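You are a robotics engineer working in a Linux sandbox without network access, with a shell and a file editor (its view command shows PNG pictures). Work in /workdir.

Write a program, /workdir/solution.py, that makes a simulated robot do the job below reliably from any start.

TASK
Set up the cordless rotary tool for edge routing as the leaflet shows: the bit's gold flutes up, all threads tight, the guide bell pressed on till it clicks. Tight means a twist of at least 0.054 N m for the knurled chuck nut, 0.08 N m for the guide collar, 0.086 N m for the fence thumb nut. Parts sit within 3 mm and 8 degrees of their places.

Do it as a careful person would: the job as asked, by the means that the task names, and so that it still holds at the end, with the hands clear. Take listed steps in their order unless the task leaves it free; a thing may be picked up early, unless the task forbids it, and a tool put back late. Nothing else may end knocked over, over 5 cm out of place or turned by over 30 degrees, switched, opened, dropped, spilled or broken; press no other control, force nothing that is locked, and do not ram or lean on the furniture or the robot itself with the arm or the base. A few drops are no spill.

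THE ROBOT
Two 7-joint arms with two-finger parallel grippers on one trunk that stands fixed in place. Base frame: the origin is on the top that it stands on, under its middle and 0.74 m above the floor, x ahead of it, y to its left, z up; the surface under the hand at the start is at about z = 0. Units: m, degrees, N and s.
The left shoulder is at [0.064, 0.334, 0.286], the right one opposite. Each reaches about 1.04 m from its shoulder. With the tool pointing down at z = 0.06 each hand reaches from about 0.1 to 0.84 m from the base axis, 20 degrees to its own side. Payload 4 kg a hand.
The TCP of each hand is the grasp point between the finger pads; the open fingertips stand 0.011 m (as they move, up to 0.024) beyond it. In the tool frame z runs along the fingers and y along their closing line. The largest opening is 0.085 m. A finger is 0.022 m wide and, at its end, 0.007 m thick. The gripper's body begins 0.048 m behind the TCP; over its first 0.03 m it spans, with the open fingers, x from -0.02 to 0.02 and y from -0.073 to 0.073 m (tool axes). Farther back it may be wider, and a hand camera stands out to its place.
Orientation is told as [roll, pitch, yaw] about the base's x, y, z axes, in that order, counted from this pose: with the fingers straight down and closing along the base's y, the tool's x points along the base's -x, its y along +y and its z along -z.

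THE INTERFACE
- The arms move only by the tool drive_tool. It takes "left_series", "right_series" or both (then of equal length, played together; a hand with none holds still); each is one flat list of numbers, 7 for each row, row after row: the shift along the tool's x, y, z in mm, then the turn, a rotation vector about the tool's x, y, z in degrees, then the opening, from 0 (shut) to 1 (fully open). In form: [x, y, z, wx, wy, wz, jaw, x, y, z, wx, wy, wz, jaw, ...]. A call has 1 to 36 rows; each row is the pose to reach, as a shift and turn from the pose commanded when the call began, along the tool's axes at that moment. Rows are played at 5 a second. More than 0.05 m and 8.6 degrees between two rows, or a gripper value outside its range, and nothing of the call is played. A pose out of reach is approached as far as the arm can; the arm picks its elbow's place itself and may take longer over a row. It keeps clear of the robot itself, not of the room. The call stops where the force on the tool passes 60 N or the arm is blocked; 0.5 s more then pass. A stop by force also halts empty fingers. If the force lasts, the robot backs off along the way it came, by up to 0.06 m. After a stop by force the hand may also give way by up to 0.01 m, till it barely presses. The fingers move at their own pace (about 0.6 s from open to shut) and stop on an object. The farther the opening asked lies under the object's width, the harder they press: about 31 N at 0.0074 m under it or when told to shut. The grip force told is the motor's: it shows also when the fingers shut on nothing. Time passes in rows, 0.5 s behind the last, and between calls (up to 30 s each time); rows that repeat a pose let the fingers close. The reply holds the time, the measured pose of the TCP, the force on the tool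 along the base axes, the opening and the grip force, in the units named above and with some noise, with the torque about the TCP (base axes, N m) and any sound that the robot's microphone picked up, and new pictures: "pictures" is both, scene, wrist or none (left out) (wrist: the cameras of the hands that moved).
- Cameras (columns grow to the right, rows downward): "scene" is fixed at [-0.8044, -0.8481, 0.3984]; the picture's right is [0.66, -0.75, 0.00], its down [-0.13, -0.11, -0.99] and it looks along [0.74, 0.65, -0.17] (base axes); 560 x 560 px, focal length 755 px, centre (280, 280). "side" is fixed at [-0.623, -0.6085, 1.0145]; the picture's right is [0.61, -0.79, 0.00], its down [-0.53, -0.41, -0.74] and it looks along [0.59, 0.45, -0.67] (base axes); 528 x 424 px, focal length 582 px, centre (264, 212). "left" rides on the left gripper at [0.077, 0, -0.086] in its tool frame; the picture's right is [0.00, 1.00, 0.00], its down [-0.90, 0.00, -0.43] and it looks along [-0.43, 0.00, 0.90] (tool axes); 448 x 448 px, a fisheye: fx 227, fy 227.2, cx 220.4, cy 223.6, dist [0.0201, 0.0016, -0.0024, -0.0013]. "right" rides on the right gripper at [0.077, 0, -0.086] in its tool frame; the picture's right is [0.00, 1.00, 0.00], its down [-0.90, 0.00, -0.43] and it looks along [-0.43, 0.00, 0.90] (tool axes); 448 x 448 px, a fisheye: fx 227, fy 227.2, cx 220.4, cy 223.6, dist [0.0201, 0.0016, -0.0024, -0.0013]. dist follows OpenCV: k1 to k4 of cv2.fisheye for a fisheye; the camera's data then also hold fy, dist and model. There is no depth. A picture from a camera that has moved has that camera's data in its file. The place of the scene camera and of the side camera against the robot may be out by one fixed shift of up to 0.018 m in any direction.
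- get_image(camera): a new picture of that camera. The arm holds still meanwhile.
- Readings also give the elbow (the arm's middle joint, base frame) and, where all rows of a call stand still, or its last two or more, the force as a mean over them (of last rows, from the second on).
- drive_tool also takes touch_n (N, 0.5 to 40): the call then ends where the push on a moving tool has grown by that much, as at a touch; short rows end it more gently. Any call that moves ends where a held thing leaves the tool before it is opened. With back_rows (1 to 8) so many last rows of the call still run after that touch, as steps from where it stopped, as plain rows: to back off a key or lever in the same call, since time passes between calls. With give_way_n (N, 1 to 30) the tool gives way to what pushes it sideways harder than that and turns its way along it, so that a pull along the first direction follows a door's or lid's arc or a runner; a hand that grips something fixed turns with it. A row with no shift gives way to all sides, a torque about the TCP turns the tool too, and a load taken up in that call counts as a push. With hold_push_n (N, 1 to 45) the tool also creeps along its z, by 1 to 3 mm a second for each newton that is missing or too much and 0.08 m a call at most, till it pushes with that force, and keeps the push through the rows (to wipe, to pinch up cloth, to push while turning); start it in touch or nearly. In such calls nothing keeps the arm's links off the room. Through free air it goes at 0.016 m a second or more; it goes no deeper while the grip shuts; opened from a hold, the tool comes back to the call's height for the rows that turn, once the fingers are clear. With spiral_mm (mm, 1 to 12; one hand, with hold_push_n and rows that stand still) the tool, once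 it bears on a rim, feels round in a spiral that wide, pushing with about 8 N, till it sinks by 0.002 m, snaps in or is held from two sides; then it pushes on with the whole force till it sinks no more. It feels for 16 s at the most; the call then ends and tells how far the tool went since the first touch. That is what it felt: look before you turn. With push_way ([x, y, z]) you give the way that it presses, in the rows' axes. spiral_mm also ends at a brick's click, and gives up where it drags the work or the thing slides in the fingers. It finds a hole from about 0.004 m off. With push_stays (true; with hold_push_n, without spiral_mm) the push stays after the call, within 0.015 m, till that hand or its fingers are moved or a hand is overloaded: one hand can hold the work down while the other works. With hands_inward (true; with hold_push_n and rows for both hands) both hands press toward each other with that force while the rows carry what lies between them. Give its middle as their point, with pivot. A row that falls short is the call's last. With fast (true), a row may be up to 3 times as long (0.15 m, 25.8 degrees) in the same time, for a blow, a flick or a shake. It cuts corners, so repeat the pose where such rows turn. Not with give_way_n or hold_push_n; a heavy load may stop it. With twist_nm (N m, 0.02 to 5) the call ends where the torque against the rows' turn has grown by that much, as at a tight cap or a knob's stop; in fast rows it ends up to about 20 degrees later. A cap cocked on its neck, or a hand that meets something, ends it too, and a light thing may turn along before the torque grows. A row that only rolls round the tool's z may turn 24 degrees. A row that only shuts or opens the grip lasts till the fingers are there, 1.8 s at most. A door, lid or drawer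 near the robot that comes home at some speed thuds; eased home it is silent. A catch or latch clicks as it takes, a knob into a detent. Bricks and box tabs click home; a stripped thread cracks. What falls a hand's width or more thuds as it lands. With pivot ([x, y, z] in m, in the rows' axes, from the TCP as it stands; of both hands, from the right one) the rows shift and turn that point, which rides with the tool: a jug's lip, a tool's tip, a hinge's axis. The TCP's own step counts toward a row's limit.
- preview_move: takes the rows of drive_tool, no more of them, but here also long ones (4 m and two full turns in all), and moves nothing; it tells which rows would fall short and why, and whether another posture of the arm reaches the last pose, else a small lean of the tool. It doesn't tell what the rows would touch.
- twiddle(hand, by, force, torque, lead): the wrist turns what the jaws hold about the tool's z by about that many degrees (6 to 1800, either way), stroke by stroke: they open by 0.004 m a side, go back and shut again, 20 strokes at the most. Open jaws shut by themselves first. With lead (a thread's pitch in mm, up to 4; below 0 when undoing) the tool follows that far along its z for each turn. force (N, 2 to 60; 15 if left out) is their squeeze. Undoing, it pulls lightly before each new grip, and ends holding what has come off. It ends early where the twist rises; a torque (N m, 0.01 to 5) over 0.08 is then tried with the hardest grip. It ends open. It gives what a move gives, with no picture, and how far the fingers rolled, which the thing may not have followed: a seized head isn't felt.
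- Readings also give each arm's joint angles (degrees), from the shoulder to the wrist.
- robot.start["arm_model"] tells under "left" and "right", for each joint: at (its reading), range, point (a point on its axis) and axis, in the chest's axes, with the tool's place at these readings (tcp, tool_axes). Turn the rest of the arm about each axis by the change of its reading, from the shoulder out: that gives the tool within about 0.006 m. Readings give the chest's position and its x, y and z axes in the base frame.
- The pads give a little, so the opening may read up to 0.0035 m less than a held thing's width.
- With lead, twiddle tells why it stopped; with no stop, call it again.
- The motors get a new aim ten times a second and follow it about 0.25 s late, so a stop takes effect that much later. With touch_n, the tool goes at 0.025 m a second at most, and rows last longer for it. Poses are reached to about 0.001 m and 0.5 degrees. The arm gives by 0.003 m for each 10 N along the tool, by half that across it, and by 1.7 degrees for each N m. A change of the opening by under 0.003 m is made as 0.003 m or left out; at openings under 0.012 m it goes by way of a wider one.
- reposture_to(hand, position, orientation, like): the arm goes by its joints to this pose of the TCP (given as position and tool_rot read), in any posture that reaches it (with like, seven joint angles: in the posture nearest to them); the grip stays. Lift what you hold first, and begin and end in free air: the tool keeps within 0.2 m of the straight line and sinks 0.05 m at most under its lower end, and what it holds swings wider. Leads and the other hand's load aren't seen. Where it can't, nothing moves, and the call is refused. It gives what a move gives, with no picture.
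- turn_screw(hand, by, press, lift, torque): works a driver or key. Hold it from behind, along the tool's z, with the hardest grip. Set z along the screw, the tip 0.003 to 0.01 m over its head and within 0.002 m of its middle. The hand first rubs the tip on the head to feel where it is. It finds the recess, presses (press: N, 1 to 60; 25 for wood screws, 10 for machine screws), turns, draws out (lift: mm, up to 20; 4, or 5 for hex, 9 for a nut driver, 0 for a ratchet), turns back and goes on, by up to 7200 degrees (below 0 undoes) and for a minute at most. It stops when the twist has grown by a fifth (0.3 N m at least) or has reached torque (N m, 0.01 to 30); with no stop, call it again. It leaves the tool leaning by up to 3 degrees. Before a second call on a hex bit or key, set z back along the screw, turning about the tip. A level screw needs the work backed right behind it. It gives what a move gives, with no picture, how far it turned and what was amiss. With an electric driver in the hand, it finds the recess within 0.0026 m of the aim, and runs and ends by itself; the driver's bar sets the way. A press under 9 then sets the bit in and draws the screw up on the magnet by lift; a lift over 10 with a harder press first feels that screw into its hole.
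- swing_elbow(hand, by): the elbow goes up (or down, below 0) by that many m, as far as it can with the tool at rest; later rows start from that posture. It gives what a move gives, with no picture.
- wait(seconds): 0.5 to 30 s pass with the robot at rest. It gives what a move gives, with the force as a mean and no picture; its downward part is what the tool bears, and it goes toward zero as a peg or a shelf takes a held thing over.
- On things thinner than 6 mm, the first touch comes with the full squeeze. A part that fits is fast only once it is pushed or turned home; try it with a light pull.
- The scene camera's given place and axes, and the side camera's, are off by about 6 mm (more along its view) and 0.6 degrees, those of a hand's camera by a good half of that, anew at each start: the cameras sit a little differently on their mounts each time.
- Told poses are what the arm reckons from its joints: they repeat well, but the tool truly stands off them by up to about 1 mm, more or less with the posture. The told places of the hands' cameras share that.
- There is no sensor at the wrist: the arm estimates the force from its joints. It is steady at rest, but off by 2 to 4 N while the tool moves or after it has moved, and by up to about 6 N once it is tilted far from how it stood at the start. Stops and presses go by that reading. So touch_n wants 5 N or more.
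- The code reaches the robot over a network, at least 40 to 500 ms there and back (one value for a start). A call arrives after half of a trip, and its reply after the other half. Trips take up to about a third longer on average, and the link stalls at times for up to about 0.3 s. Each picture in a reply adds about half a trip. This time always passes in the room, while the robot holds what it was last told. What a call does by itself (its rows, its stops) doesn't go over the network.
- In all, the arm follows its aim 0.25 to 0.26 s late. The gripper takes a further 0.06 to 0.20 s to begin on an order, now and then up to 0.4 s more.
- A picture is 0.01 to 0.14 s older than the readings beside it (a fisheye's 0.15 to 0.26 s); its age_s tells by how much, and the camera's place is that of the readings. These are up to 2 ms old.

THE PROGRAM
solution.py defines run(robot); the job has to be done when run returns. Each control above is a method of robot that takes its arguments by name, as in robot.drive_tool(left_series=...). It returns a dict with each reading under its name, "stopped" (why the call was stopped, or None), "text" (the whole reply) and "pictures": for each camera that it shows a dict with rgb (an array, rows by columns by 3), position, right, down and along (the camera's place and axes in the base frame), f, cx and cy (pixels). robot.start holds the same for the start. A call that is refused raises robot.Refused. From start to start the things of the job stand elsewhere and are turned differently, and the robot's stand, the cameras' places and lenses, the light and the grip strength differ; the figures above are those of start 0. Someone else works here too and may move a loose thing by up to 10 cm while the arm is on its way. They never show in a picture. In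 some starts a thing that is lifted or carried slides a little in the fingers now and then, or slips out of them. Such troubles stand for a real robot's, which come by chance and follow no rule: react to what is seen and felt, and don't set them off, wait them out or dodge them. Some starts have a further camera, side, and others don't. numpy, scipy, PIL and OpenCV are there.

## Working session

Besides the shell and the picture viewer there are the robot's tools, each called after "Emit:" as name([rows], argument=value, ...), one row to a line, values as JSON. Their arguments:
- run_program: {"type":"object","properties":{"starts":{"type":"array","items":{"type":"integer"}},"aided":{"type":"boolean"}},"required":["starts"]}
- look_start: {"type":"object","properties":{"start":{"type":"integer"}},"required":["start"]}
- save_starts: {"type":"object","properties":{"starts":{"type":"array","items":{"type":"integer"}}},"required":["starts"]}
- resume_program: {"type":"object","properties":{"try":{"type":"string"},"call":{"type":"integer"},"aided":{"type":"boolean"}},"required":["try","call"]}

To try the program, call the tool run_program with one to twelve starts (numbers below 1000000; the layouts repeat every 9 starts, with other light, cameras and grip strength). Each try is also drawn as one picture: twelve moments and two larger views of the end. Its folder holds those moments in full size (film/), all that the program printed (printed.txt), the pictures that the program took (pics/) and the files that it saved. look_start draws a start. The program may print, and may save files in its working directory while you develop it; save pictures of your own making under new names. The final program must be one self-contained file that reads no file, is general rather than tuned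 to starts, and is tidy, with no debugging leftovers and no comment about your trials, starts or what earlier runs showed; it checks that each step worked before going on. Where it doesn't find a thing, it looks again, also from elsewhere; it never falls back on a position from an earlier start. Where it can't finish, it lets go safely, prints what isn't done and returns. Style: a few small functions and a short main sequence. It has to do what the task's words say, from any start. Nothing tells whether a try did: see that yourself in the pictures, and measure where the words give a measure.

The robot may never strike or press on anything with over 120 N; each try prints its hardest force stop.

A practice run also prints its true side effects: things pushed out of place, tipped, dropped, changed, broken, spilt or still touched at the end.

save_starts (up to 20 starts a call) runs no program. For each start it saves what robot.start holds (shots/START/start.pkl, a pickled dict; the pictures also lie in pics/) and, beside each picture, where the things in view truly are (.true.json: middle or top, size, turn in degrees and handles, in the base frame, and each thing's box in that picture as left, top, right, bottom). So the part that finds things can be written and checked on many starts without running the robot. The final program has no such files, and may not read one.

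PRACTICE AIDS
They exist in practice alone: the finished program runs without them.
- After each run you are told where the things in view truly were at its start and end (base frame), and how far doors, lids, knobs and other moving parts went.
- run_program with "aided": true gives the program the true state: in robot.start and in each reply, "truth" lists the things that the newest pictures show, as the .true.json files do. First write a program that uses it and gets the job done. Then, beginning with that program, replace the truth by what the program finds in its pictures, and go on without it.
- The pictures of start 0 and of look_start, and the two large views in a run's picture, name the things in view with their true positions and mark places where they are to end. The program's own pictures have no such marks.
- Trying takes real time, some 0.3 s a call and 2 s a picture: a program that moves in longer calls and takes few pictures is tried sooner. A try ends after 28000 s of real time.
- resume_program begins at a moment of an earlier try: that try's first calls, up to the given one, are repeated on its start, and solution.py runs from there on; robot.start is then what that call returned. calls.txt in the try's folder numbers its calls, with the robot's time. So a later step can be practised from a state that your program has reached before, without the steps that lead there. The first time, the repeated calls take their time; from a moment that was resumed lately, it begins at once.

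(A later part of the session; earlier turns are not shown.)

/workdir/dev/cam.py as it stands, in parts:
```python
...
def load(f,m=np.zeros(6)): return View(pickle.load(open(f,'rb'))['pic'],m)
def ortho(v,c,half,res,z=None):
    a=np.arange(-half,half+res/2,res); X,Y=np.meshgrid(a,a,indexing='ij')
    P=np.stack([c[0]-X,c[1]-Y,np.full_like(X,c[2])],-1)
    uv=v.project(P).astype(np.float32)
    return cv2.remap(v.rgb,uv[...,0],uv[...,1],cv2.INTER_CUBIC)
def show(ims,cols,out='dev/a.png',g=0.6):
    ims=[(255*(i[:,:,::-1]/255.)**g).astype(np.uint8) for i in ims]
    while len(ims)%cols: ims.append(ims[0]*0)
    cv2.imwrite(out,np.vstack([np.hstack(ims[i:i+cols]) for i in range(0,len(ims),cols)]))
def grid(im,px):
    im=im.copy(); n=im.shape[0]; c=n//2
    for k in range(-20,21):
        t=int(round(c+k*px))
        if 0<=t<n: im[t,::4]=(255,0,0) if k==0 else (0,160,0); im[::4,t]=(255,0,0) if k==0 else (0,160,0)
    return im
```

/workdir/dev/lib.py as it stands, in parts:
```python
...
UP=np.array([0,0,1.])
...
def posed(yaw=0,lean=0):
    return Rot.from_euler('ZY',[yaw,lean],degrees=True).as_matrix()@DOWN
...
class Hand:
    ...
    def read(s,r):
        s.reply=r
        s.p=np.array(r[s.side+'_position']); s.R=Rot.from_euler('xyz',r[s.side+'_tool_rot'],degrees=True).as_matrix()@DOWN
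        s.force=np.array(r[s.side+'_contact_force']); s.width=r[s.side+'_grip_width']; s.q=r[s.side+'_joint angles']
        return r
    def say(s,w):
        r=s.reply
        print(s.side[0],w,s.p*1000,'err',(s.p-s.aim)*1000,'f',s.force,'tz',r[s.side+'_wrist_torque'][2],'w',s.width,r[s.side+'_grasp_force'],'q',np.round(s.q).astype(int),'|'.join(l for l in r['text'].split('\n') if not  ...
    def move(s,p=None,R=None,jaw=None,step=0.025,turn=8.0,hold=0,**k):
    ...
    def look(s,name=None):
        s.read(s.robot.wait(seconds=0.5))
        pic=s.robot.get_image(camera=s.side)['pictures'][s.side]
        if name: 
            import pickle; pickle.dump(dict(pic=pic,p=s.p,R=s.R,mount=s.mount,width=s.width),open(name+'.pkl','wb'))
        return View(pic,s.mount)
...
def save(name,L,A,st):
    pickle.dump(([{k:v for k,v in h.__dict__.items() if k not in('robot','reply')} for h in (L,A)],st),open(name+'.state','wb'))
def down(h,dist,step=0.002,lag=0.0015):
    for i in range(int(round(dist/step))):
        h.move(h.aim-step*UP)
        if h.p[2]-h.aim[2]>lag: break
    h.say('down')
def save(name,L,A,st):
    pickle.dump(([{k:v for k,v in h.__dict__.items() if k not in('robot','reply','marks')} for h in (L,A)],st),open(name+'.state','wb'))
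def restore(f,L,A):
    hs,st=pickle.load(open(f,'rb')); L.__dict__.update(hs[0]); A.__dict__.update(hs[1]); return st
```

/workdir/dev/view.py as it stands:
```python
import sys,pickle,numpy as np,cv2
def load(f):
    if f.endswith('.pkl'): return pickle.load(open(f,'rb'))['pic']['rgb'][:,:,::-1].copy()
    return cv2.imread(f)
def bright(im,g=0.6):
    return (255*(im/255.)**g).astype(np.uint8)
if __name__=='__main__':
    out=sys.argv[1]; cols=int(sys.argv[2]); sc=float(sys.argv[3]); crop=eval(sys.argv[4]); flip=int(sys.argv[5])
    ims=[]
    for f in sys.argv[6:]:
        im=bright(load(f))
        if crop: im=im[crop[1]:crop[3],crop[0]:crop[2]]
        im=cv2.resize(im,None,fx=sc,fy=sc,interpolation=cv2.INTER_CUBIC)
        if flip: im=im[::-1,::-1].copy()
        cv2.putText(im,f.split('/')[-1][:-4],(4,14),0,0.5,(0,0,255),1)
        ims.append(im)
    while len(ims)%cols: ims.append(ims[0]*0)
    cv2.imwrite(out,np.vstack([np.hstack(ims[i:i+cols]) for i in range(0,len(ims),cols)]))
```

View /workdir/dev/a.png

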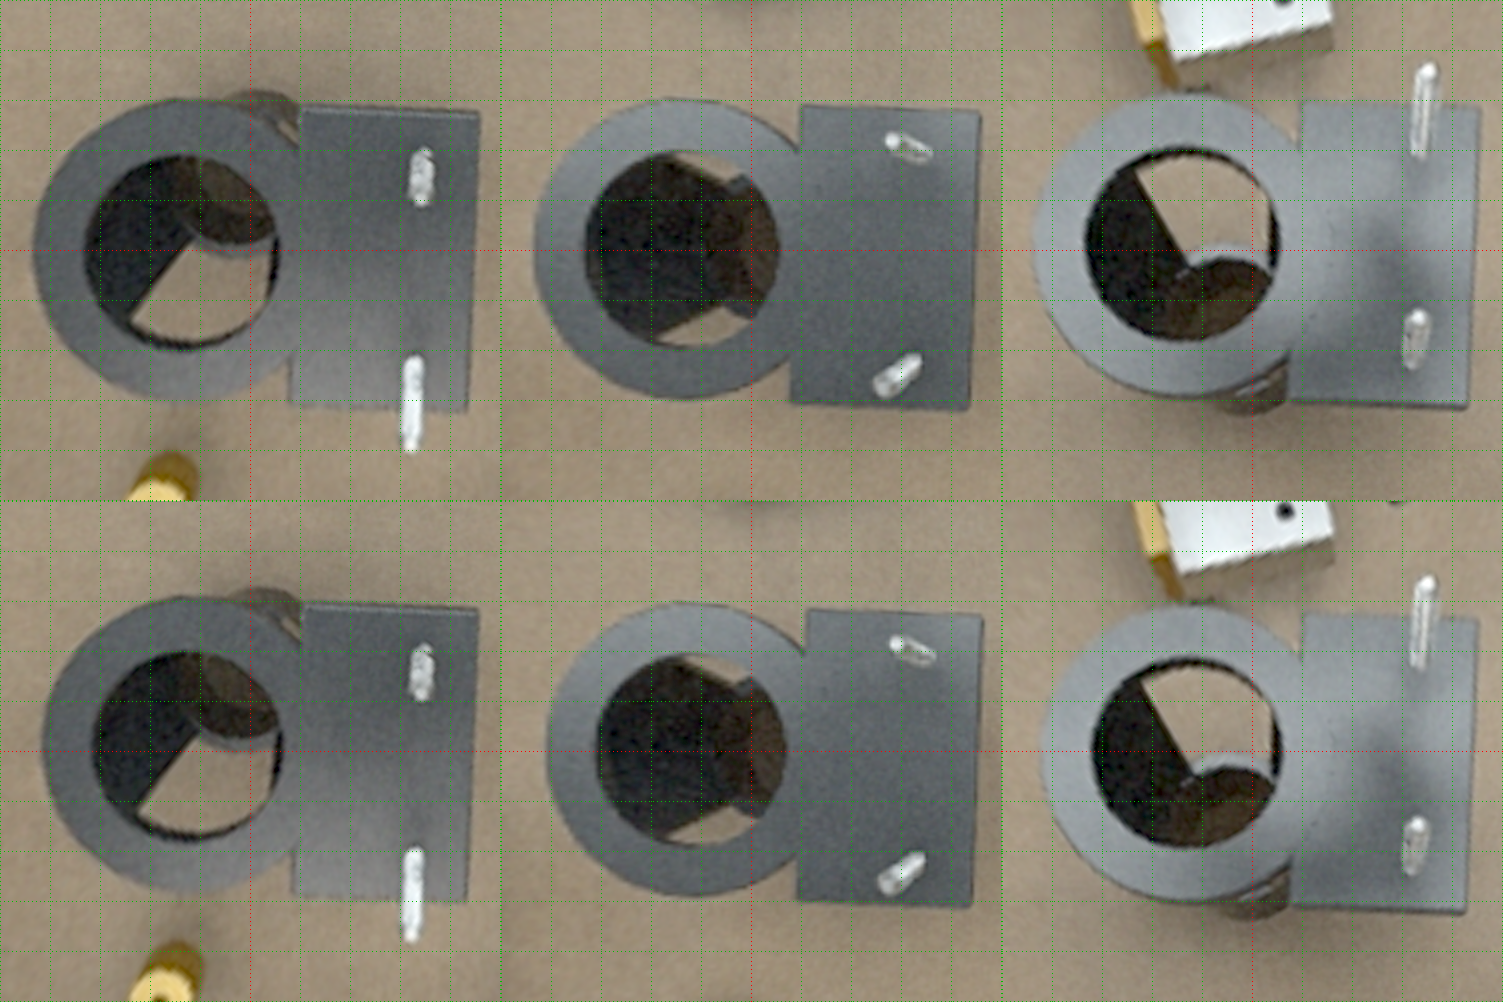

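```bash
cd /workdir; ls runs/003_start17 runs/007_start7 runs/007_start4 runs/008* runs/009* runs/010* | tr '\n' ' '; python3 dev/view.py dev/a.png 3 1.2 "None" 0 runs/003_start17/survey*.pkl runs/007_start7/survey*.pkl runs/007_start4/survey*.pkl
```

```text
runs/003_start17: bell0.pkl bell1.pkl calls.txt fence0.pkl film film.png leaf0.pkl leaf1.pkl leaf2.pkl leaf3.pkl leaf4.pkl leaf5.pkl leaf6.pkl leaf7.pkl leaf8.pkl pics printed.txt rack0.pkl rack1.pkl rack2.pkl solution.py tool0.pkl tool1.pkl tool2.pkl  runs/007_start4: bell0.pkl bell1.pkl bell2.pkl bit0.pkl bit1.pkl bit2.pkl calls.txt collar0.pkl collar1.pkl collar2.pkl collet0.pkl collet1.pkl collet2.pkl fence0.pkl fence1.pkl fence2.pkl film film.png nut0.pkl nut1.pkl nut2.pkl pics printed.txt solution.py surveyA.pkl surveyL.pkl thumb00.pkl thumb01.pkl thumb02.pkl thumb10.pkl thumb11.pkl thumb12.pkl tool0.pkl tool1.pkl tool2.pkl tool3.pkl  runs/007_start7: bell0.pkl bell1.pkl bell2.pkl bit0.pkl bit1.pkl bit2.pkl calls.txt collar0.pkl collar1.pkl collar2.pkl collet0.pkl collet1.pkl collet2.pkl fence0.pkl fence1.pkl fence2.pkl film film.png nut0.pkl nut1.pkl nut2.pkl pics printed.txt solution.py surveyA.pkl surveyL.pkl thumb00.pkl thumb01.pkl thumb02.pkl thumb10.pkl thumb11.pkl thumb12.pkl tool0.pkl tool1.pkl tool2.pkl tool3.pkl  runs/008_start17: calls.txt collet0.pkl collet1.pkl collet2.pkl film film.png g0.pkl g1.pkl g2.pkl g3.pkl g4.pkl g5.pkl g6.pkl g7.pkl pics printed.txt shaft0.pkl shaft1.pkl shaft2.pkl solution.py  runs/009_start17: bit0.pkl bit1.pkl bit2.pkl bit_done.pkl bit_in.pkl bit_near.pkl bit_over.pkl bit_pre.pkl bit_shut.pkl bit_up.pkl calls.txt collet0.pkl collet1.pkl collet2.pkl collet_pre.pkl collet_shut.pkl film film.png nut0.pkl nut1.pkl nut2.pkl nut_on.pkl nut_over.pkl nut_pre.pkl nut_shut.pkl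 nut_thru.pkl nut_up.pkl pics printed.txt shaft0.pkl shaft1.pkl shaft2.pkl solution.py tip0.pkl tip1.pkl tip2.pkl tw0.pkl tw1.pkl tw2.pkl  runs/010_start17: a.state calls.txt collar0.pkl collar1.pkl collar2.pkl collar_on.pkl collar_over.pkl collar_pre.pkl collar_shut.pkl film film.png pics printed.txt solution.py tw0.pkl tw1.pkl Traceback (most recent call last):
  File "/workdir/dev/view.py", line 11, in <module>
    im=bright(load(f))
              ~~~~^^^
  File "/workdir/dev/view.py", line 3, in load
    if f.endswith('.pkl'): return pickle.load(open(f,'rb'))['pic']['rgb'][:,:,::-1].copy()
                                              ~~~~^^^^^^^^
FileNotFoundError: [Errno 2] No such file or directory: 'runs/003_start17/survey*.pkl'
```

View /workdir/dev/a.png

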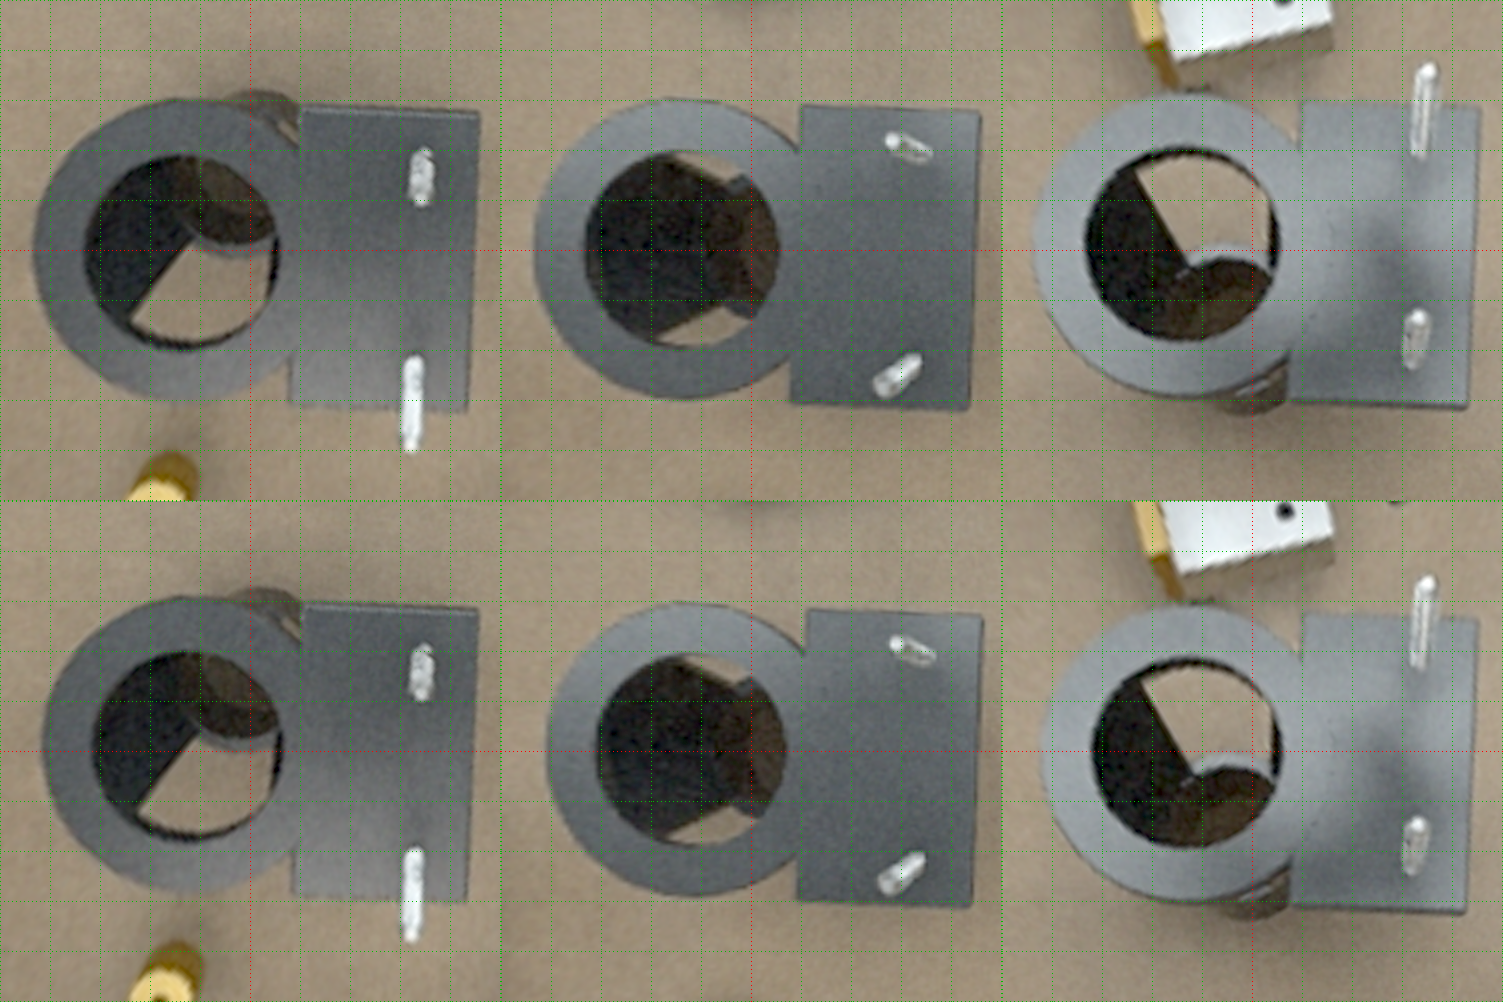

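```bash
cd /workdir; python3 dev/view.py dev/a.png 4 1.1 "None" 0 runs/007_start7/survey*.pkl runs/007_start4/survey*.pkl runs/003_start17/rack0.pkl runs/003_start17/tool0.pkl runs/003_start17/fence0.pkl runs/009_start17/nut1.pkl runs/007_start7/collar1.pkl runs/007_start7/tool1.pkl runs/007_start4/tool1.pkl runs/007_start4/fence1.pkl
```

```text
(no output)
```

View /workdir/dev/a.png

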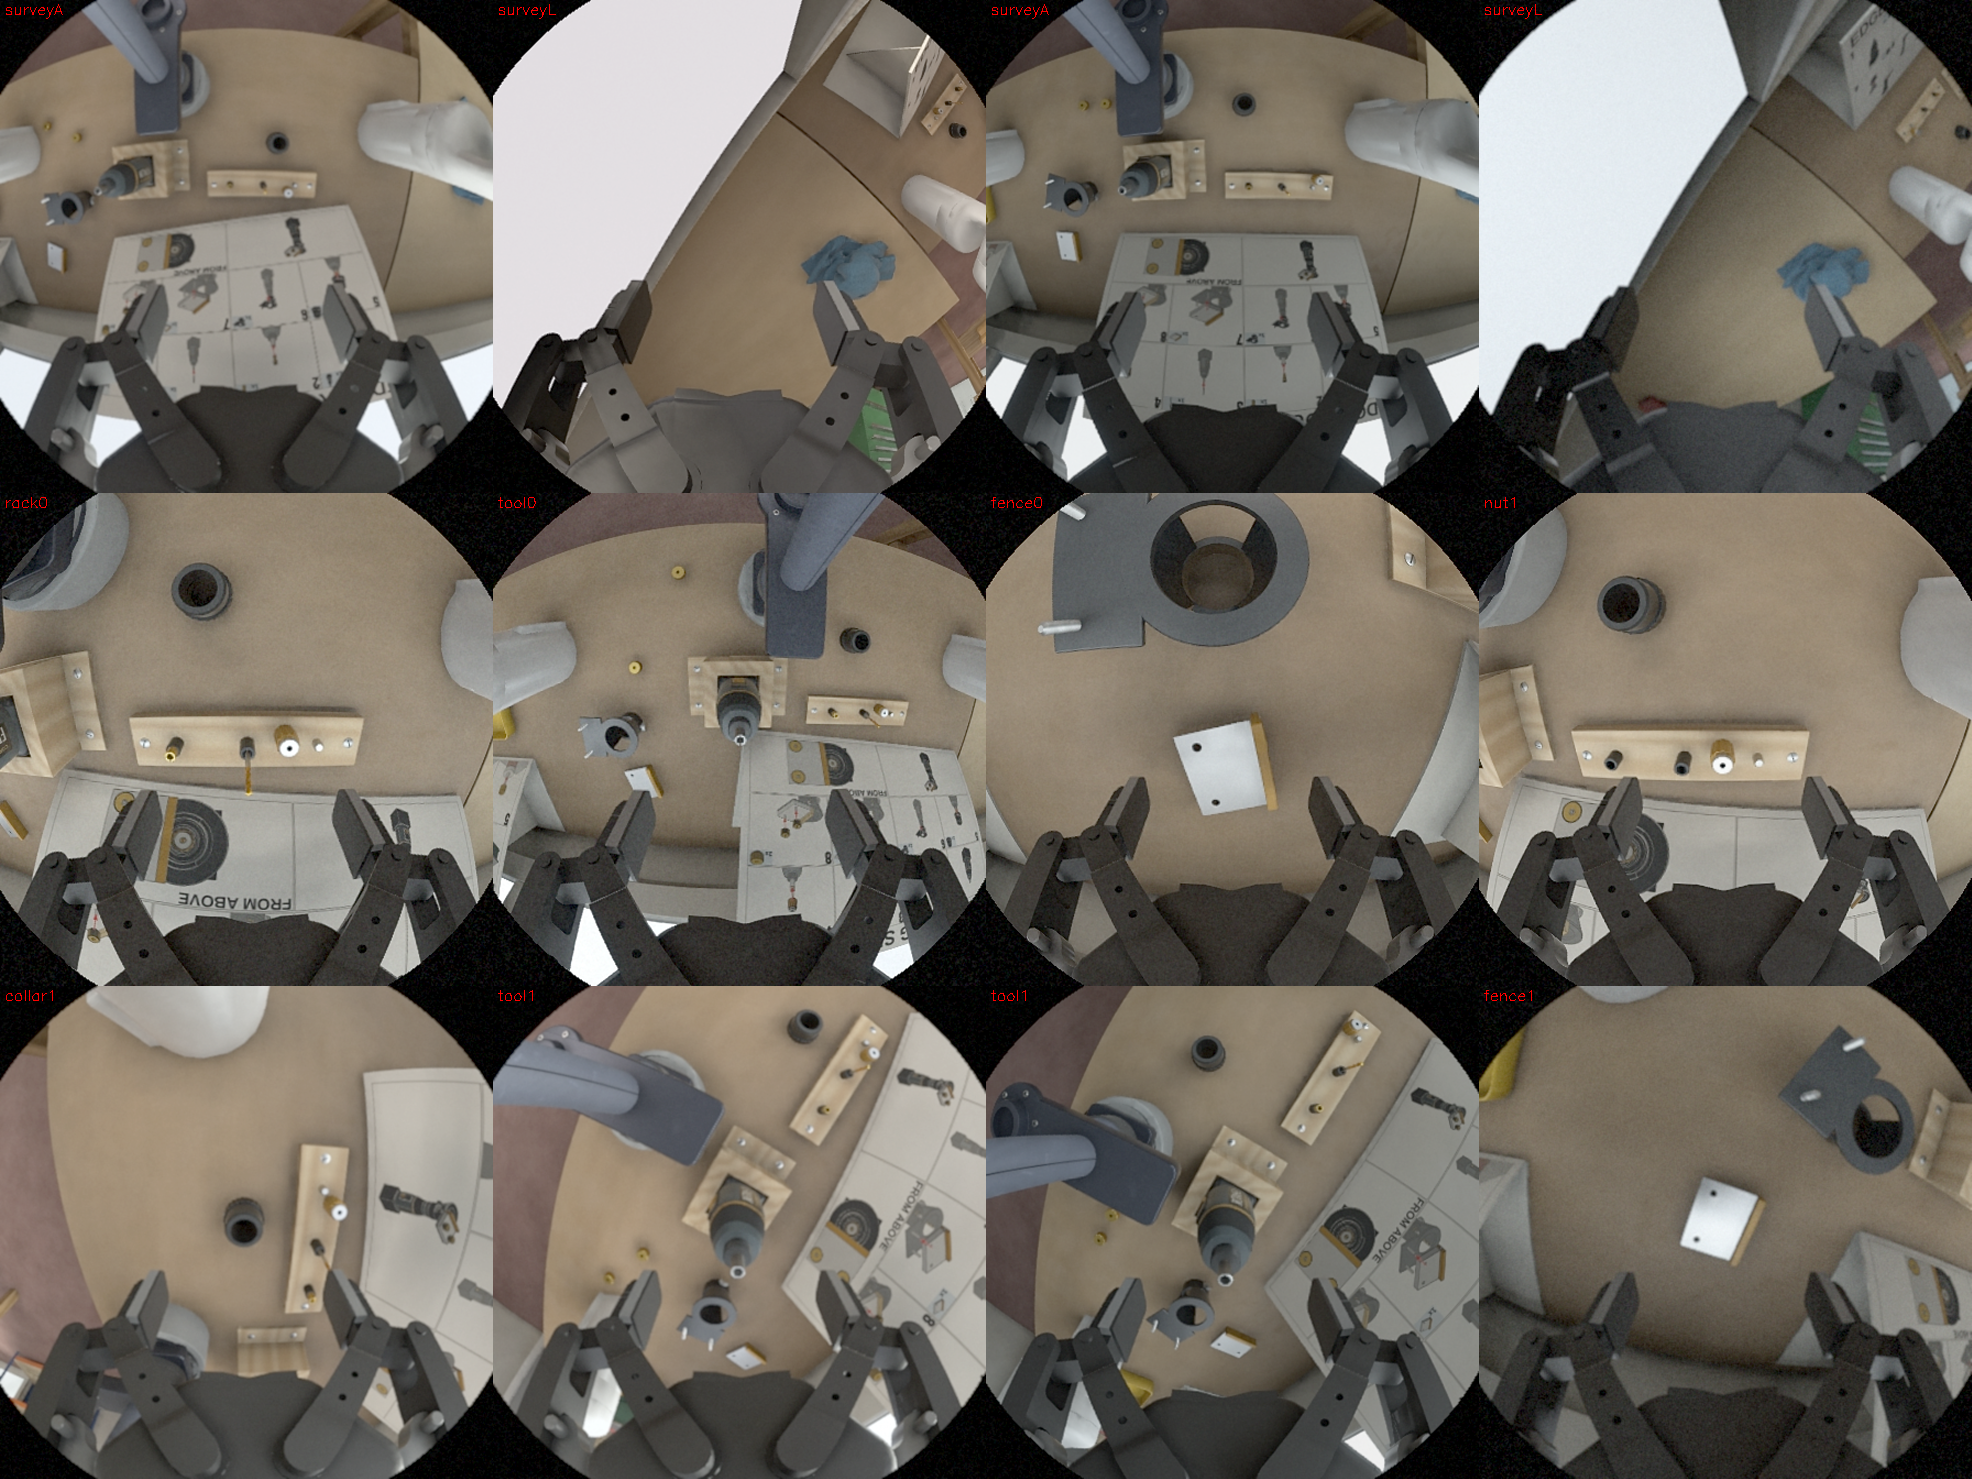

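```bash
cd /workdir; cat > dev/t1.py <<'E'
import sys; sys.path.insert(0,'dev')
from cam import *
m=np.r_[np.array([-1.79,-3.67,0.26])*1e-3,np.radians([.07,-.04,0])]
D='runs/011_start17/'
ims=[]
for z in (0.004,0.012):
  for f in ('bell140','bell90','bell30'):
    v=load(D+f+'.pkl',m); ims.append(grid(ortho(v,[.28,-.203,z],0.05,0.0002),50))
show(ims,3)
E
python3 dev/t1.py; ls runs/003_start17/leaf*; python3 dev/view.py dev/b.png 3 1.4 "None" 1 runs/003_start17/leaf[0-8].pkl
```

```text
runs/003_start17/leaf0.pkl
runs/003_start17/leaf1.pkl
runs/003_start17/leaf2.pkl
runs/003_start17/leaf3.pkl
runs/003_start17/leaf4.pkl
runs/003_start17/leaf5.pkl
runs/003_start17/leaf6.pkl
runs/003_start17/leaf7.pkl
runs/003_start17/leaf8.pkl
```

View /workdir/dev/a.png

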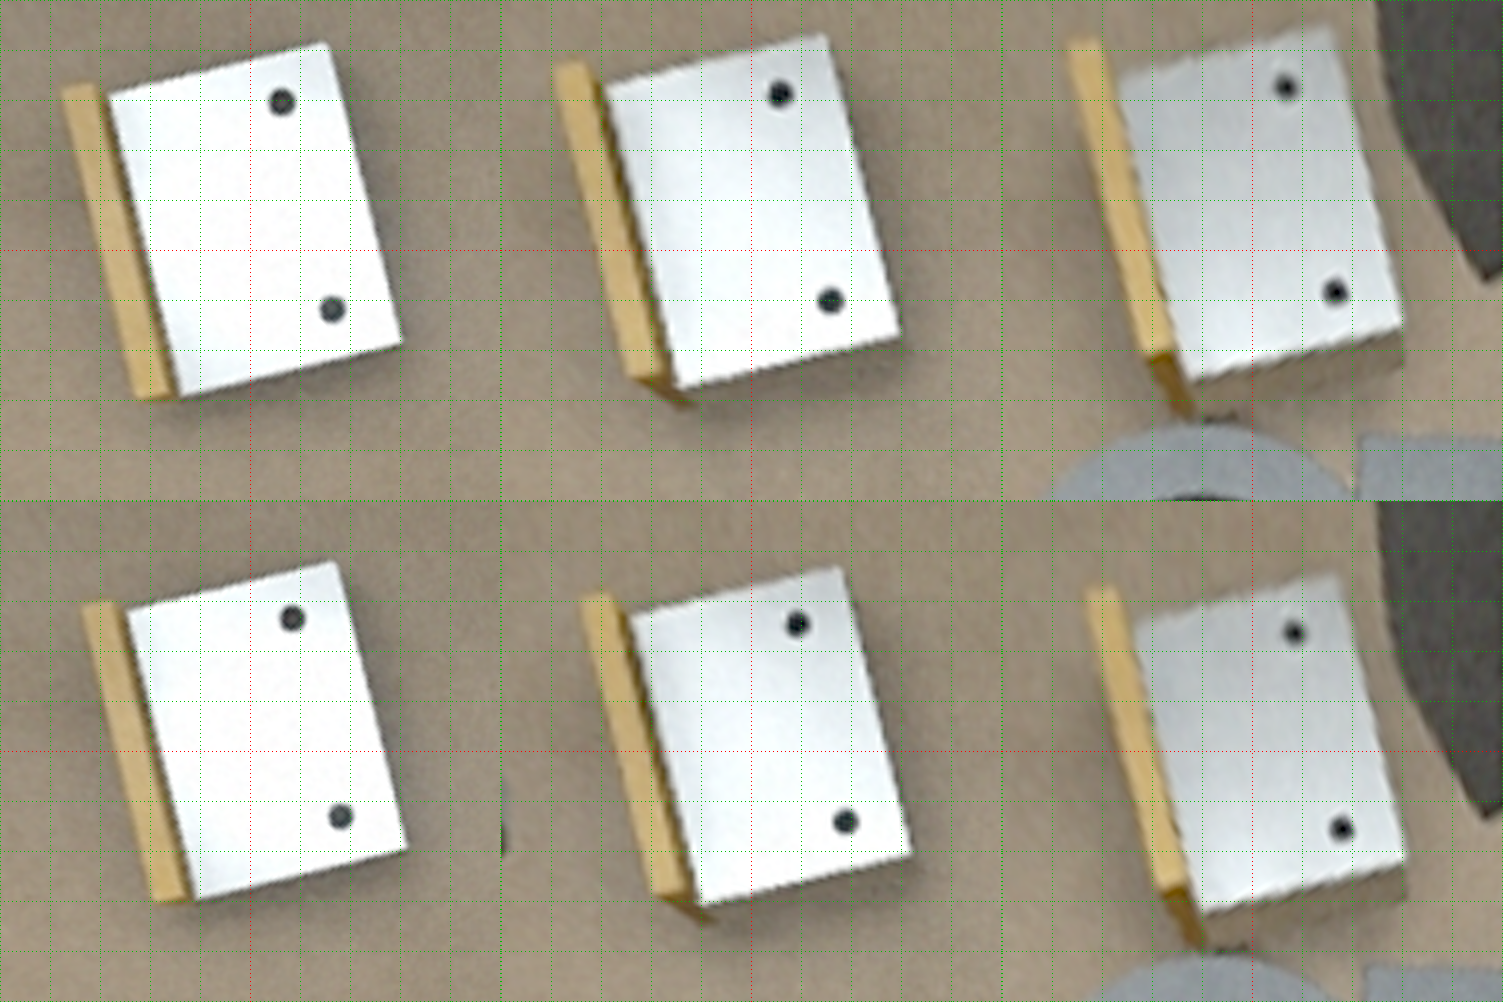

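```bash
cd /workdir; cat dev/lib.py > solution.py; cat >> solution.py <<'E'
def run(robot):
    L=Hand(robot,'left'); A=Hand(robot,'right'); st=restore('/workdir/runs/011_start17/a.state',L,A); L.read(robot.start); L.marks=[]
    L.aim=np.array([.12522,-.0501,.21169]); L.aim_R=posed(90); L.jaw=0; S=np.array([.125,-.05,0])
    L.move(L.aim+0.002*UP); L.move(jaw=0.07,hold=2); L.move([*S[:2],0.25]); L.look('b_rest')
    L.move(jaw=0.04,hold=2); L.move([*S[:2],0.236]); down(L,0.012,0.002,0.002); 
    for i in range(8):
        L.move(L.aim-0.002*UP); L.say('press')
        if 'snap' in L.reply['text']: break
    L.look('b_pressed'); L.move([*S[:2],0.26]); L.move(jaw=0.085,hold=2)
    for y in (140,40,90): L.move([S[0],S[1]-0.045,0.255],posed(y)); L.look(f'stud{y}')
    for ax in (0,1):
        e=np.eye(3)[ax]*0.0002
        for k in [1]*8+[-1]*8:
            L.move(L.aim+k*e); print(ax,k,L.aim*1000,(L.p-L.aim)*1000,L.q)
    for i in range(4): L.read(robot.wait(seconds=1)); print('wait',(L.p-L.aim)*1000,L.q)
    for i in range(8): L.move(L.aim-0.001*UP); print('dn',(L.p-L.aim)*1000,L.q)
    L.move([*L.aim[:2],0.29]); L.move([0.28,-0.203,0.29]); F=np.array([0.28,-0.203,0.08])
    for y in (50,104,14): L.move(F,posed(y)); L.look(f'fence{y}')
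    save('a',L,A,st)
E
```

```text
(no output)
```

Emit:
resume_program(try="011_start17", call=367)

```text
start 17: the program ran to its end; ended at 632 s after 85 calls; force stops 0; side effects: none; picture: runs/012_start17/film.png
truly, at the start (base frame, m): collet middle [0.155, 0.08, 0.023], turned -90.0 degrees; fluted trimming bit middle [0.155, 0.13, 0.041], turned -90.0 degrees; edge fence middle [0.28, -0.203, 0.009], turned -76.0 degrees; knurled chuck nut middle [0.148, 0.156, 0.023], turned -91.0 degrees; guide collar middle [0.055, 0.103, 0.017], turned -70.0 degrees; guide bell middle [0.178, -0.221, 0.036], turned -92.0 degrees; fence thumb nut middle [0.093, -0.186, 0.007], turned -108.0 degrees; fence thumb nut middle [-0.025, -0.122, 0.007], turned -112.0 degrees; edge guide leaflet middle [0.303, 0.159, 0.133], turned -96.0 degrees; cordless rotary tool middle [0.125, -0.05, 0.087], turned -90.0 degrees
truly, at the end (base frame, m): edge fence middle [0.28, -0.203, 0.009], turned -76.0 degrees; knurled chuck nut middle [0.125, -0.05, 0.169], turned -91.0 degrees; guide collar middle [0.125, -0.05, 0.158], turned 23.0 degrees; guide bell middle [0.125, -0.064, 0.189], turned -90.0 degrees; fence thumb nut middle [0.093, -0.186, 0.007], turned -108.0 degrees; fence thumb nut middle [-0.025, -0.122, 0.007], turned -112.0 degrees; cordless rotary tool middle [0.125, -0.05, 0.087], turned -90.0 degrees; edge guide leaflet middle [0.303, 0.159, 0.133], turned -96.0 degrees; scrap tray middle [0.115, -0.52, 0.015], turned -90.0 degrees; new rubber drum middle [0.145, -0.91, 0.03], turned -90.0 degrees; sander leaflet middle [0.339, -0.65, 0.133], turned -90.0 degrees
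9, 92.3, 10.4, 68.4, -0.8]
0 -1 [125.6 -95.  255. ] [ 0.6  0.1 -0.3] [61.9, 21.6, -26.9, 92.3, 10.4, 68.4, -0.8]
0 -1 [125.4 -95.  255. ] [-0.3  0.4 -0.4] [62.0, 21.5, -26.9, 92.4, 10.3, 68.3, -1.0]
0 -1 [125.2 -95.  255. ] [-0.1  0.3 -0.3] [62.0, 21.5, -26.9, 92.4, 10.3, 68.3, -1.0]
0 -1 [125. -95. 255.] [ 0.1  0.3 -0.4] [62.0, 21.5, -26.9, 92.4, 10.3, 68.3, -1.0]
1 1 [125.  -94.8 255. ] [ 0.1  0.1 -0.3] [62.0, 21.5, -26.9, 92.4, 10.3, 68.3, -1.0]
1 1 [125.  -94.6 255. ] [ 0.1 -0.1 -0.3] [62.0, 21.5, -26.9, 92.4, 10.3, 68.3, -1.0]
1 1 [125.  -94.4 255. ] [ 0.1 -0.3 -0.3] [62.0, 21.5, -26.9, 92.4, 10.3, 68.3, -1.0]
1 1 [125.  -94.2 255. ] [ 0.1 -0.5 -0.3] [62.0, 21.5, -26.9, 92.4, 10.3, 68.3, -1.0]
1 1 [125. -94. 255.] [ 0.1 -0.7 -0.3] [62.0, 21.5, -26.9, 92.4, 10.3, 68.3, -1.0]
1 1 [125.  -93.8 255. ] [ 0.4 -0.1 -0.1] [61.9, 21.4, -26.9, 92.6, 10.3, 68.3, -0.9]
1 1 [125.  -93.6 255. ] [ 0.4 -0.3 -0.2] [61.9, 21.4, -26.9, 92.6, 10.3, 68.3, -0.9]
1 1 [125.  -93.4 255. ] [ 0.3 -0.5 -0.2] [61.9, 21.4, -26.9, 92.6, 10.3, 68.3, -0.9]
1 -1 [125.  -93.6 255. ] [ 0.4 -0.3 -0.2] [61.9, 21.4, -26.9, 92.6, 10.3, 68.3, -0.9]
1 -1 [125.  -93.8 255. ] [ 0.3 -0.1 -0.2] [61.9, 21.4, -26.9, 92.6, 10.3, 68.3, -0.9]
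1 -1 [125. -94. 255.] [ 0.4  0.1 -0.2] [61.9, 21.4, -26.9, 92.6, 10.3, 68.3, -0.9]
1 -1 [125.  -94.2 255. ] [ 0.4  0.3 -0.2] [61.9, 21.4, -26.9, 92.6, 10.3, 68.3, -0.9]
1 -1 [125.  -94.4 255. ] [ 0.1 -0.6 -0.4] [62.0, 21.5, -26.9, 92.4, 10.3, 68.3, -1.0]
1 -1 [125.  -94.6 255. ] [ 0.1 -0.3 -0.4] [62.0, 21.5, -26.9, 92.4, 10.3, 68.3, -1.0]
1 -1 [125.  -94.8 255. ] [ 0.1 -0.1 -0.4] [62.0, 21.5, -26.9, 92.4, 10.3, 68.3, -1.0]
1 -1 [125. -95. 255.] [ 0.1  0.1 -0.4] [62.0, 21.5, -26.9, 92.4, 10.3, 68.3, -1.0]
wait [ 0.1  0.1 -0.4] [62.0, 21.5, -26.9, 92.4, 10.3, 68.3, -1.0]
wait [ 0.1  0.1 -0.4] [62.0, 21.5, -26.9, 92.4, 10.3, 68.3, -1.0]
wait [ 0.1  0.1 -0.4] [62.0, 21.5, -26.9, 92.4, 10.3, 68.3, -1.0]
wait [ 0.1  0.1 -0.4] [62.0, 21.5, -26.9, 92.4, 10.3, 68.3, -1.0]
dn [ 0.   0.1 -0.5] [62.0, 21.6, -26.9, 92.6, 10.4, 68.2, -1.0]
dn [ 0.2  0.4 -0.6] [62.0, 21.7, -26.9, 92.7, 10.4, 68.0, -1.0]
dn [0.2 0.3 0.4] [62.0, 21.7, -26.9, 92.7, 10.4, 68.0, -1.0]
dn [ 0.2  0.1 -0.1] [62.0, 21.7, -26.8, 92.8, 10.5, 67.8, -1.1]
dn [ 0.2  0.2 -0.1] [62.0, 21.8, -26.8, 93.0, 10.5, 67.5, -1.1]
dn [ 0.1  0.3 -0.4] [62.0, 21.9, -26.8, 93.1, 10.5, 67.4, -1.1]
dn [ 0.   0.3 -0.3] [62.0, 21.9, -26.8, 93.3, 10.6, 67.2, -1.2]
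dn [ 0.1  0.4 -0.4] [62.1, 22.0, -26.8, 93.4, 10.6, 67.0, -1.2]
```

```bash
cd /workdir; cat runs/012*/printed.txt | cut -c1-220
```

```text
l STOP [125.3 -50.7 229.7] err [ 0.3 -0.7  3.7] f [ 0.5 -1.   6.7] tz -0.11 w 0.0403 0.2 q [ 61  17 -25 103   8  62   1] 
l down [125.4 -50.8 229.6] err [ 0.1 -0.1  1.9] f [ 0.3 -1.  10.8] tz -0.12 w 0.0409 0.3 q [ 60  17 -25 103   8  61   2] 
l STOP [125.1 -50.9 229.5] err [-0.2 -0.2  3.8] f [-0.4  0.  15.4] tz -0.08 w 0.0412 2.3 q [ 61  17 -25 103   8  61   1] 
l press [125.1 -50.9 229.5] err [0. 0. 0.] f [-0.4  0.  15.4] tz -0.08 w 0.0412 2.3 q [ 61  17 -25 103   8  61   1] 
l press [124.7 -51.  229.8] err [-0.4 -0.1  2.3] f [ 0.2  1.7 19.2] tz 0.01 w 0.0384 8.1 q [ 61  17 -25 103   8  61   1] 
l STOP [124.8 -51.7 229.8] err [-0.3 -0.8  4.3] f [-0.5  2.7 22.9] tz 0.01 w 0.0384 8.1 q [ 61  17 -25 103   8  61   1] 
l press [124.8 -51.7 229.8] err [0. 0. 0.] f [-0.5  2.7 22.9] tz 0.01 w 0.0384 8.1 q [ 61  17 -25 103   8  61   1] 
l press [124.7 -51.8 229.1] err [-0.1 -0.1  1.3] f [-0.4  2.9 26.9] tz 0.03 w 0.0384 8.0 q [ 61  17 -25 103   8  61   1] heard: snap
l STOP [125.1 -48.5 248.5] err [  0.1   1.5 -11.5] f [ 0.2 -2.9 -1.2] tz -0.17 w 0.0403 0.0 q [ 60  16 -26 101   7  65   2] stopped in row 2 (left hand): the held thing left the tool; the commanded pose is now the measur
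0 1 [125.2 -95.  255. ] [-0.3 -0.1 -0.6] [62.0, 21.6, -26.9, 92.4, 10.4, 68.3, -1.0]
0 1 [125.4 -95.  255. ] [-0.5 -0.1 -0.6] [62.0, 21.6, -26.9, 92.4, 10.4, 68.3, -1.0]
0 1 [125.6 -95.  255. ] [-0.7 -0.1 -0.6] [62.0, 21.6, -26.9, 92.4, 10.4, 68.3, -1.0]
0 1 [125.8 -95.  255. ] [ 0.3 -0.7 -0.7] [61.9, 21.7, -26.8, 92.3, 10.4, 68.4, -0.9]
0 1 [126. -95. 255.] [-0.  -0.6 -0.8] [62.0, 21.7, -26.8, 92.3, 10.4, 68.3, -0.9]
0 1 [126.2 -95.  255. ] [-0.2 -0.6 -0.7] [62.0, 21.7, -26.8, 92.3, 10.4, 68.3, -0.9]
0 1 [126.4 -95.  255. ] [-0.4 -0.7 -0.7] [62.0, 21.7, -26.8, 92.3, 10.4, 68.3, -0.9]
0 1 [126.6 -95.  255. ] [ 0.4 -0.5 -0.1] [61.8, 21.6, -26.8, 92.3, 10.4, 68.4, -0.7]
0 -1 [126.4 -95.  255. ] [-0.3  0.1 -0.4] [61.9, 21.6, -26.9, 92.3, 10.4, 68.4, -0.8]
0 -1 [126.2 -95.  255. ] [-0.   0.1 -0.3] [61.9, 21.6, -26.9, 92.3, 10.4, 68.4, -0.8]
0 -1 [126. -95. 255.] [ 0.2  0.1 -0.3] [61.9, 21.6, -26.9, 92.3, 10.4, 68.4, -0.8]
0 -1 [125.8 -95.  255. ] [ 0.4  0.1 -0.3] [61.9, 21.6, -26.9, 92.3, 10.4, 68.4, -0.8]
0 -1 [125.6 -95.  255. ] [ 0.6  0.1 -0.3] [61.9, 21.6, -26.9, 92.3, 10.4, 68.4, -0.8]
0 -1 [125.4 -95.  255. ] [-0.3  0.4 -0.4] [62.0, 21.5, -26.9, 92.4, 10.3, 68.3, -1.0]
0 -1 [125.2 -95.  255. ] [-0.1  0.3 -0.3] [62.0, 21.5, -26.9, 92.4, 10.3, 68.3, -1.0]
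0 -1 [125. -95. 255.] [ 0.1  0.3 -0.4] [62.0, 21.5, -26.9, 92.4, 10.3, 68.3, -1.0]
1 1 [125.  -94.8 255. ] [ 0.1  0.1 -0.3] [62.0, 21.5, -26.9, 92.4, 10.3, 68.3, -1.0]
1 1 [125.  -94.6 255. ] [ 0.1 -0.1 -0.3] [62.0, 21.5, -26.9, 92.4, 10.3, 68.3, -1.0]
1 1 [125.  -94.4 255. ] [ 0.1 -0.3 -0.3] [62.0, 21.5, -26.9, 92.4, 10.3, 68.3, -1.0]
1 1 [125.  -94.2 255. ] [ 0.1 -0.5 -0.3] [62.0, 21.5, -26.9, 92.4, 10.3, 68.3, -1.0]
1 1 [125. -94. 255.] [ 0.1 -0.7 -0.3] [62.0, 21.5, -26.9, 92.4, 10.3, 68.3, -1.0]
1 1 [125.  -93.8 255. ] [ 0.4 -0.1 -0.1] [61.9, 21.4, -26.9, 92.6, 10.3, 68.3, -0.9]
1 1 [125.  -93.6 255. ] [ 0.4 -0.3 -0.2] [61.9, 21.4, -26.9, 92.6, 10.3, 68.3, -0.9]
1 1 [125.  -93.4 255. ] [ 0.3 -0.5 -0.2] [61.9, 21.4, -26.9, 92.6, 10.3, 68.3, -0.9]
1 -1 [125.  -93.6 255. ] [ 0.4 -0.3 -0.2] [61.9, 21.4, -26.9, 92.6, 10.3, 68.3, -0.9]
1 -1 [125.  -93.8 255. ] [ 0.3 -0.1 -0.2] [61.9, 21.4, -26.9, 92.6, 10.3, 68.3, -0.9]
1 -1 [125. -94. 255.] [ 0.4  0.1 -0.2] [61.9, 21.4, -26.9, 92.6, 10.3, 68.3, -0.9]
1 -1 [125.  -94.2 255. ] [ 0.4  0.3 -0.2] [61.9, 21.4, -26.9, 92.6, 10.3, 68.3, -0.9]
1 -1 [125.  -94.4 255. ] [ 0.1 -0.6 -0.4] [62.0, 21.5, -26.9, 92.4, 10.3, 68.3, -1.0]
1 -1 [125.  -94.6 255. ] [ 0.1 -0.3 -0.4] [62.0, 21.5, -26.9, 92.4, 10.3, 68.3, -1.0]
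1 -1 [125.  -94.8 255. ] [ 0.1 -0.1 -0.4] [62.0, 21.5, -26.9, 92.4, 10.3, 68.3, -1.0]
1 -1 [125. -95. 255.] [ 0.1  0.1 -0.4] [62.0, 21.5, -26.9, 92.4, 10.3, 68.3, -1.0]
wait [ 0.1  0.1 -0.4] [62.0, 21.5, -26.9, 92.4, 10.3, 68.3, -1.0]
wait [ 0.1  0.1 -0.4] [62.0, 21.5, -26.9, 92.4, 10.3, 68.3, -1.0]
wait [ 0.1  0.1 -0.4] [62.0, 21.5, -26.9, 92.4, 10.3, 68.3, -1.0]
wait [ 0.1  0.1 -0.4] [62.0, 21.5, -26.9, 92.4, 10.3, 68.3, -1.0]
dn [ 0.   0.1 -0.5] [62.0, 21.6, -26.9, 92.6, 10.4, 68.2, -1.0]
dn [ 0.2  0.4 -0.6] [62.0, 21.7, -26.9, 92.7, 10.4, 68.0, -1.0]
dn [0.2 0.3 0.4] [62.0, 21.7, -26.9, 92.7, 10.4, 68.0, -1.0]
dn [ 0.2  0.1 -0.1] [62.0, 21.7, -26.8, 92.8, 10.5, 67.8, -1.1]
dn [ 0.2  0.2 -0.1] [62.0, 21.8, -26.8, 93.0, 10.5, 67.5, -1.1]
dn [ 0.1  0.3 -0.4] [62.0, 21.9, -26.8, 93.1, 10.5, 67.4, -1.1]
dn [ 0.   0.3 -0.3] [62.0, 21.9, -26.8, 93.3, 10.6, 67.2, -1.2]
dn [ 0.1  0.4 -0.4] [62.1, 22.0, -26.8, 93.4, 10.6, 67.0, -1.2]
```

```bash
cd /workdir
D=runs/012_start17; tail -1 $D/calls.txt; python3 dev/view.py dev/a.png 4 1.6 "(70,50,380,360)" 0 $D/b_rest.pkl $D/b_pressed.pkl $D/stud140.pkl $D/stud40.pkl $D/stud90.pkl $D/fence50.pkl $D/fence104.pkl $D/fence14.pkl; grep -h -i -o ".\{80\}short.\{120\}" runs/*/printed.txt | head -5
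```

```text
452 631.6 s get_image
'text', 'left hand would fall short', 'truth', 'pictures'] left hand would fall short: row 4 (row 4: the arm would meet the robot's body; short by 0.033 m and 0.0 degrees; no clear posture reaches the last
'text', 'left hand would fall short', 'truth', 'pictures'] left hand would fall short: row 4 (row 4: the arm would meet the robot's body; short by 0.03 m and 0.0 degrees; no clear posture reaches the last 
'text', 'left hand would fall short', 'truth', 'pictures'] left hand would fall short: row 3, 4 (row 3: the arm would meet the other arm; short by 0.167 m and 0.0 degrees; no clear posture reaches the last
'text', 'left hand would fall short', 'truth', 'pictures'] left hand would fall short: row 4 (row 4: the arm would meet the robot's body; short by 0.053 m and 0.0 degrees; no clear posture reaches the last
'text', 'left hand would fall short', 'truth', 'pictures'] left hand would fall short: row 4 (row 4: the arm would meet the robot's body; short by 0.033 m and 0.0 degrees; no clear posture reaches the last
```

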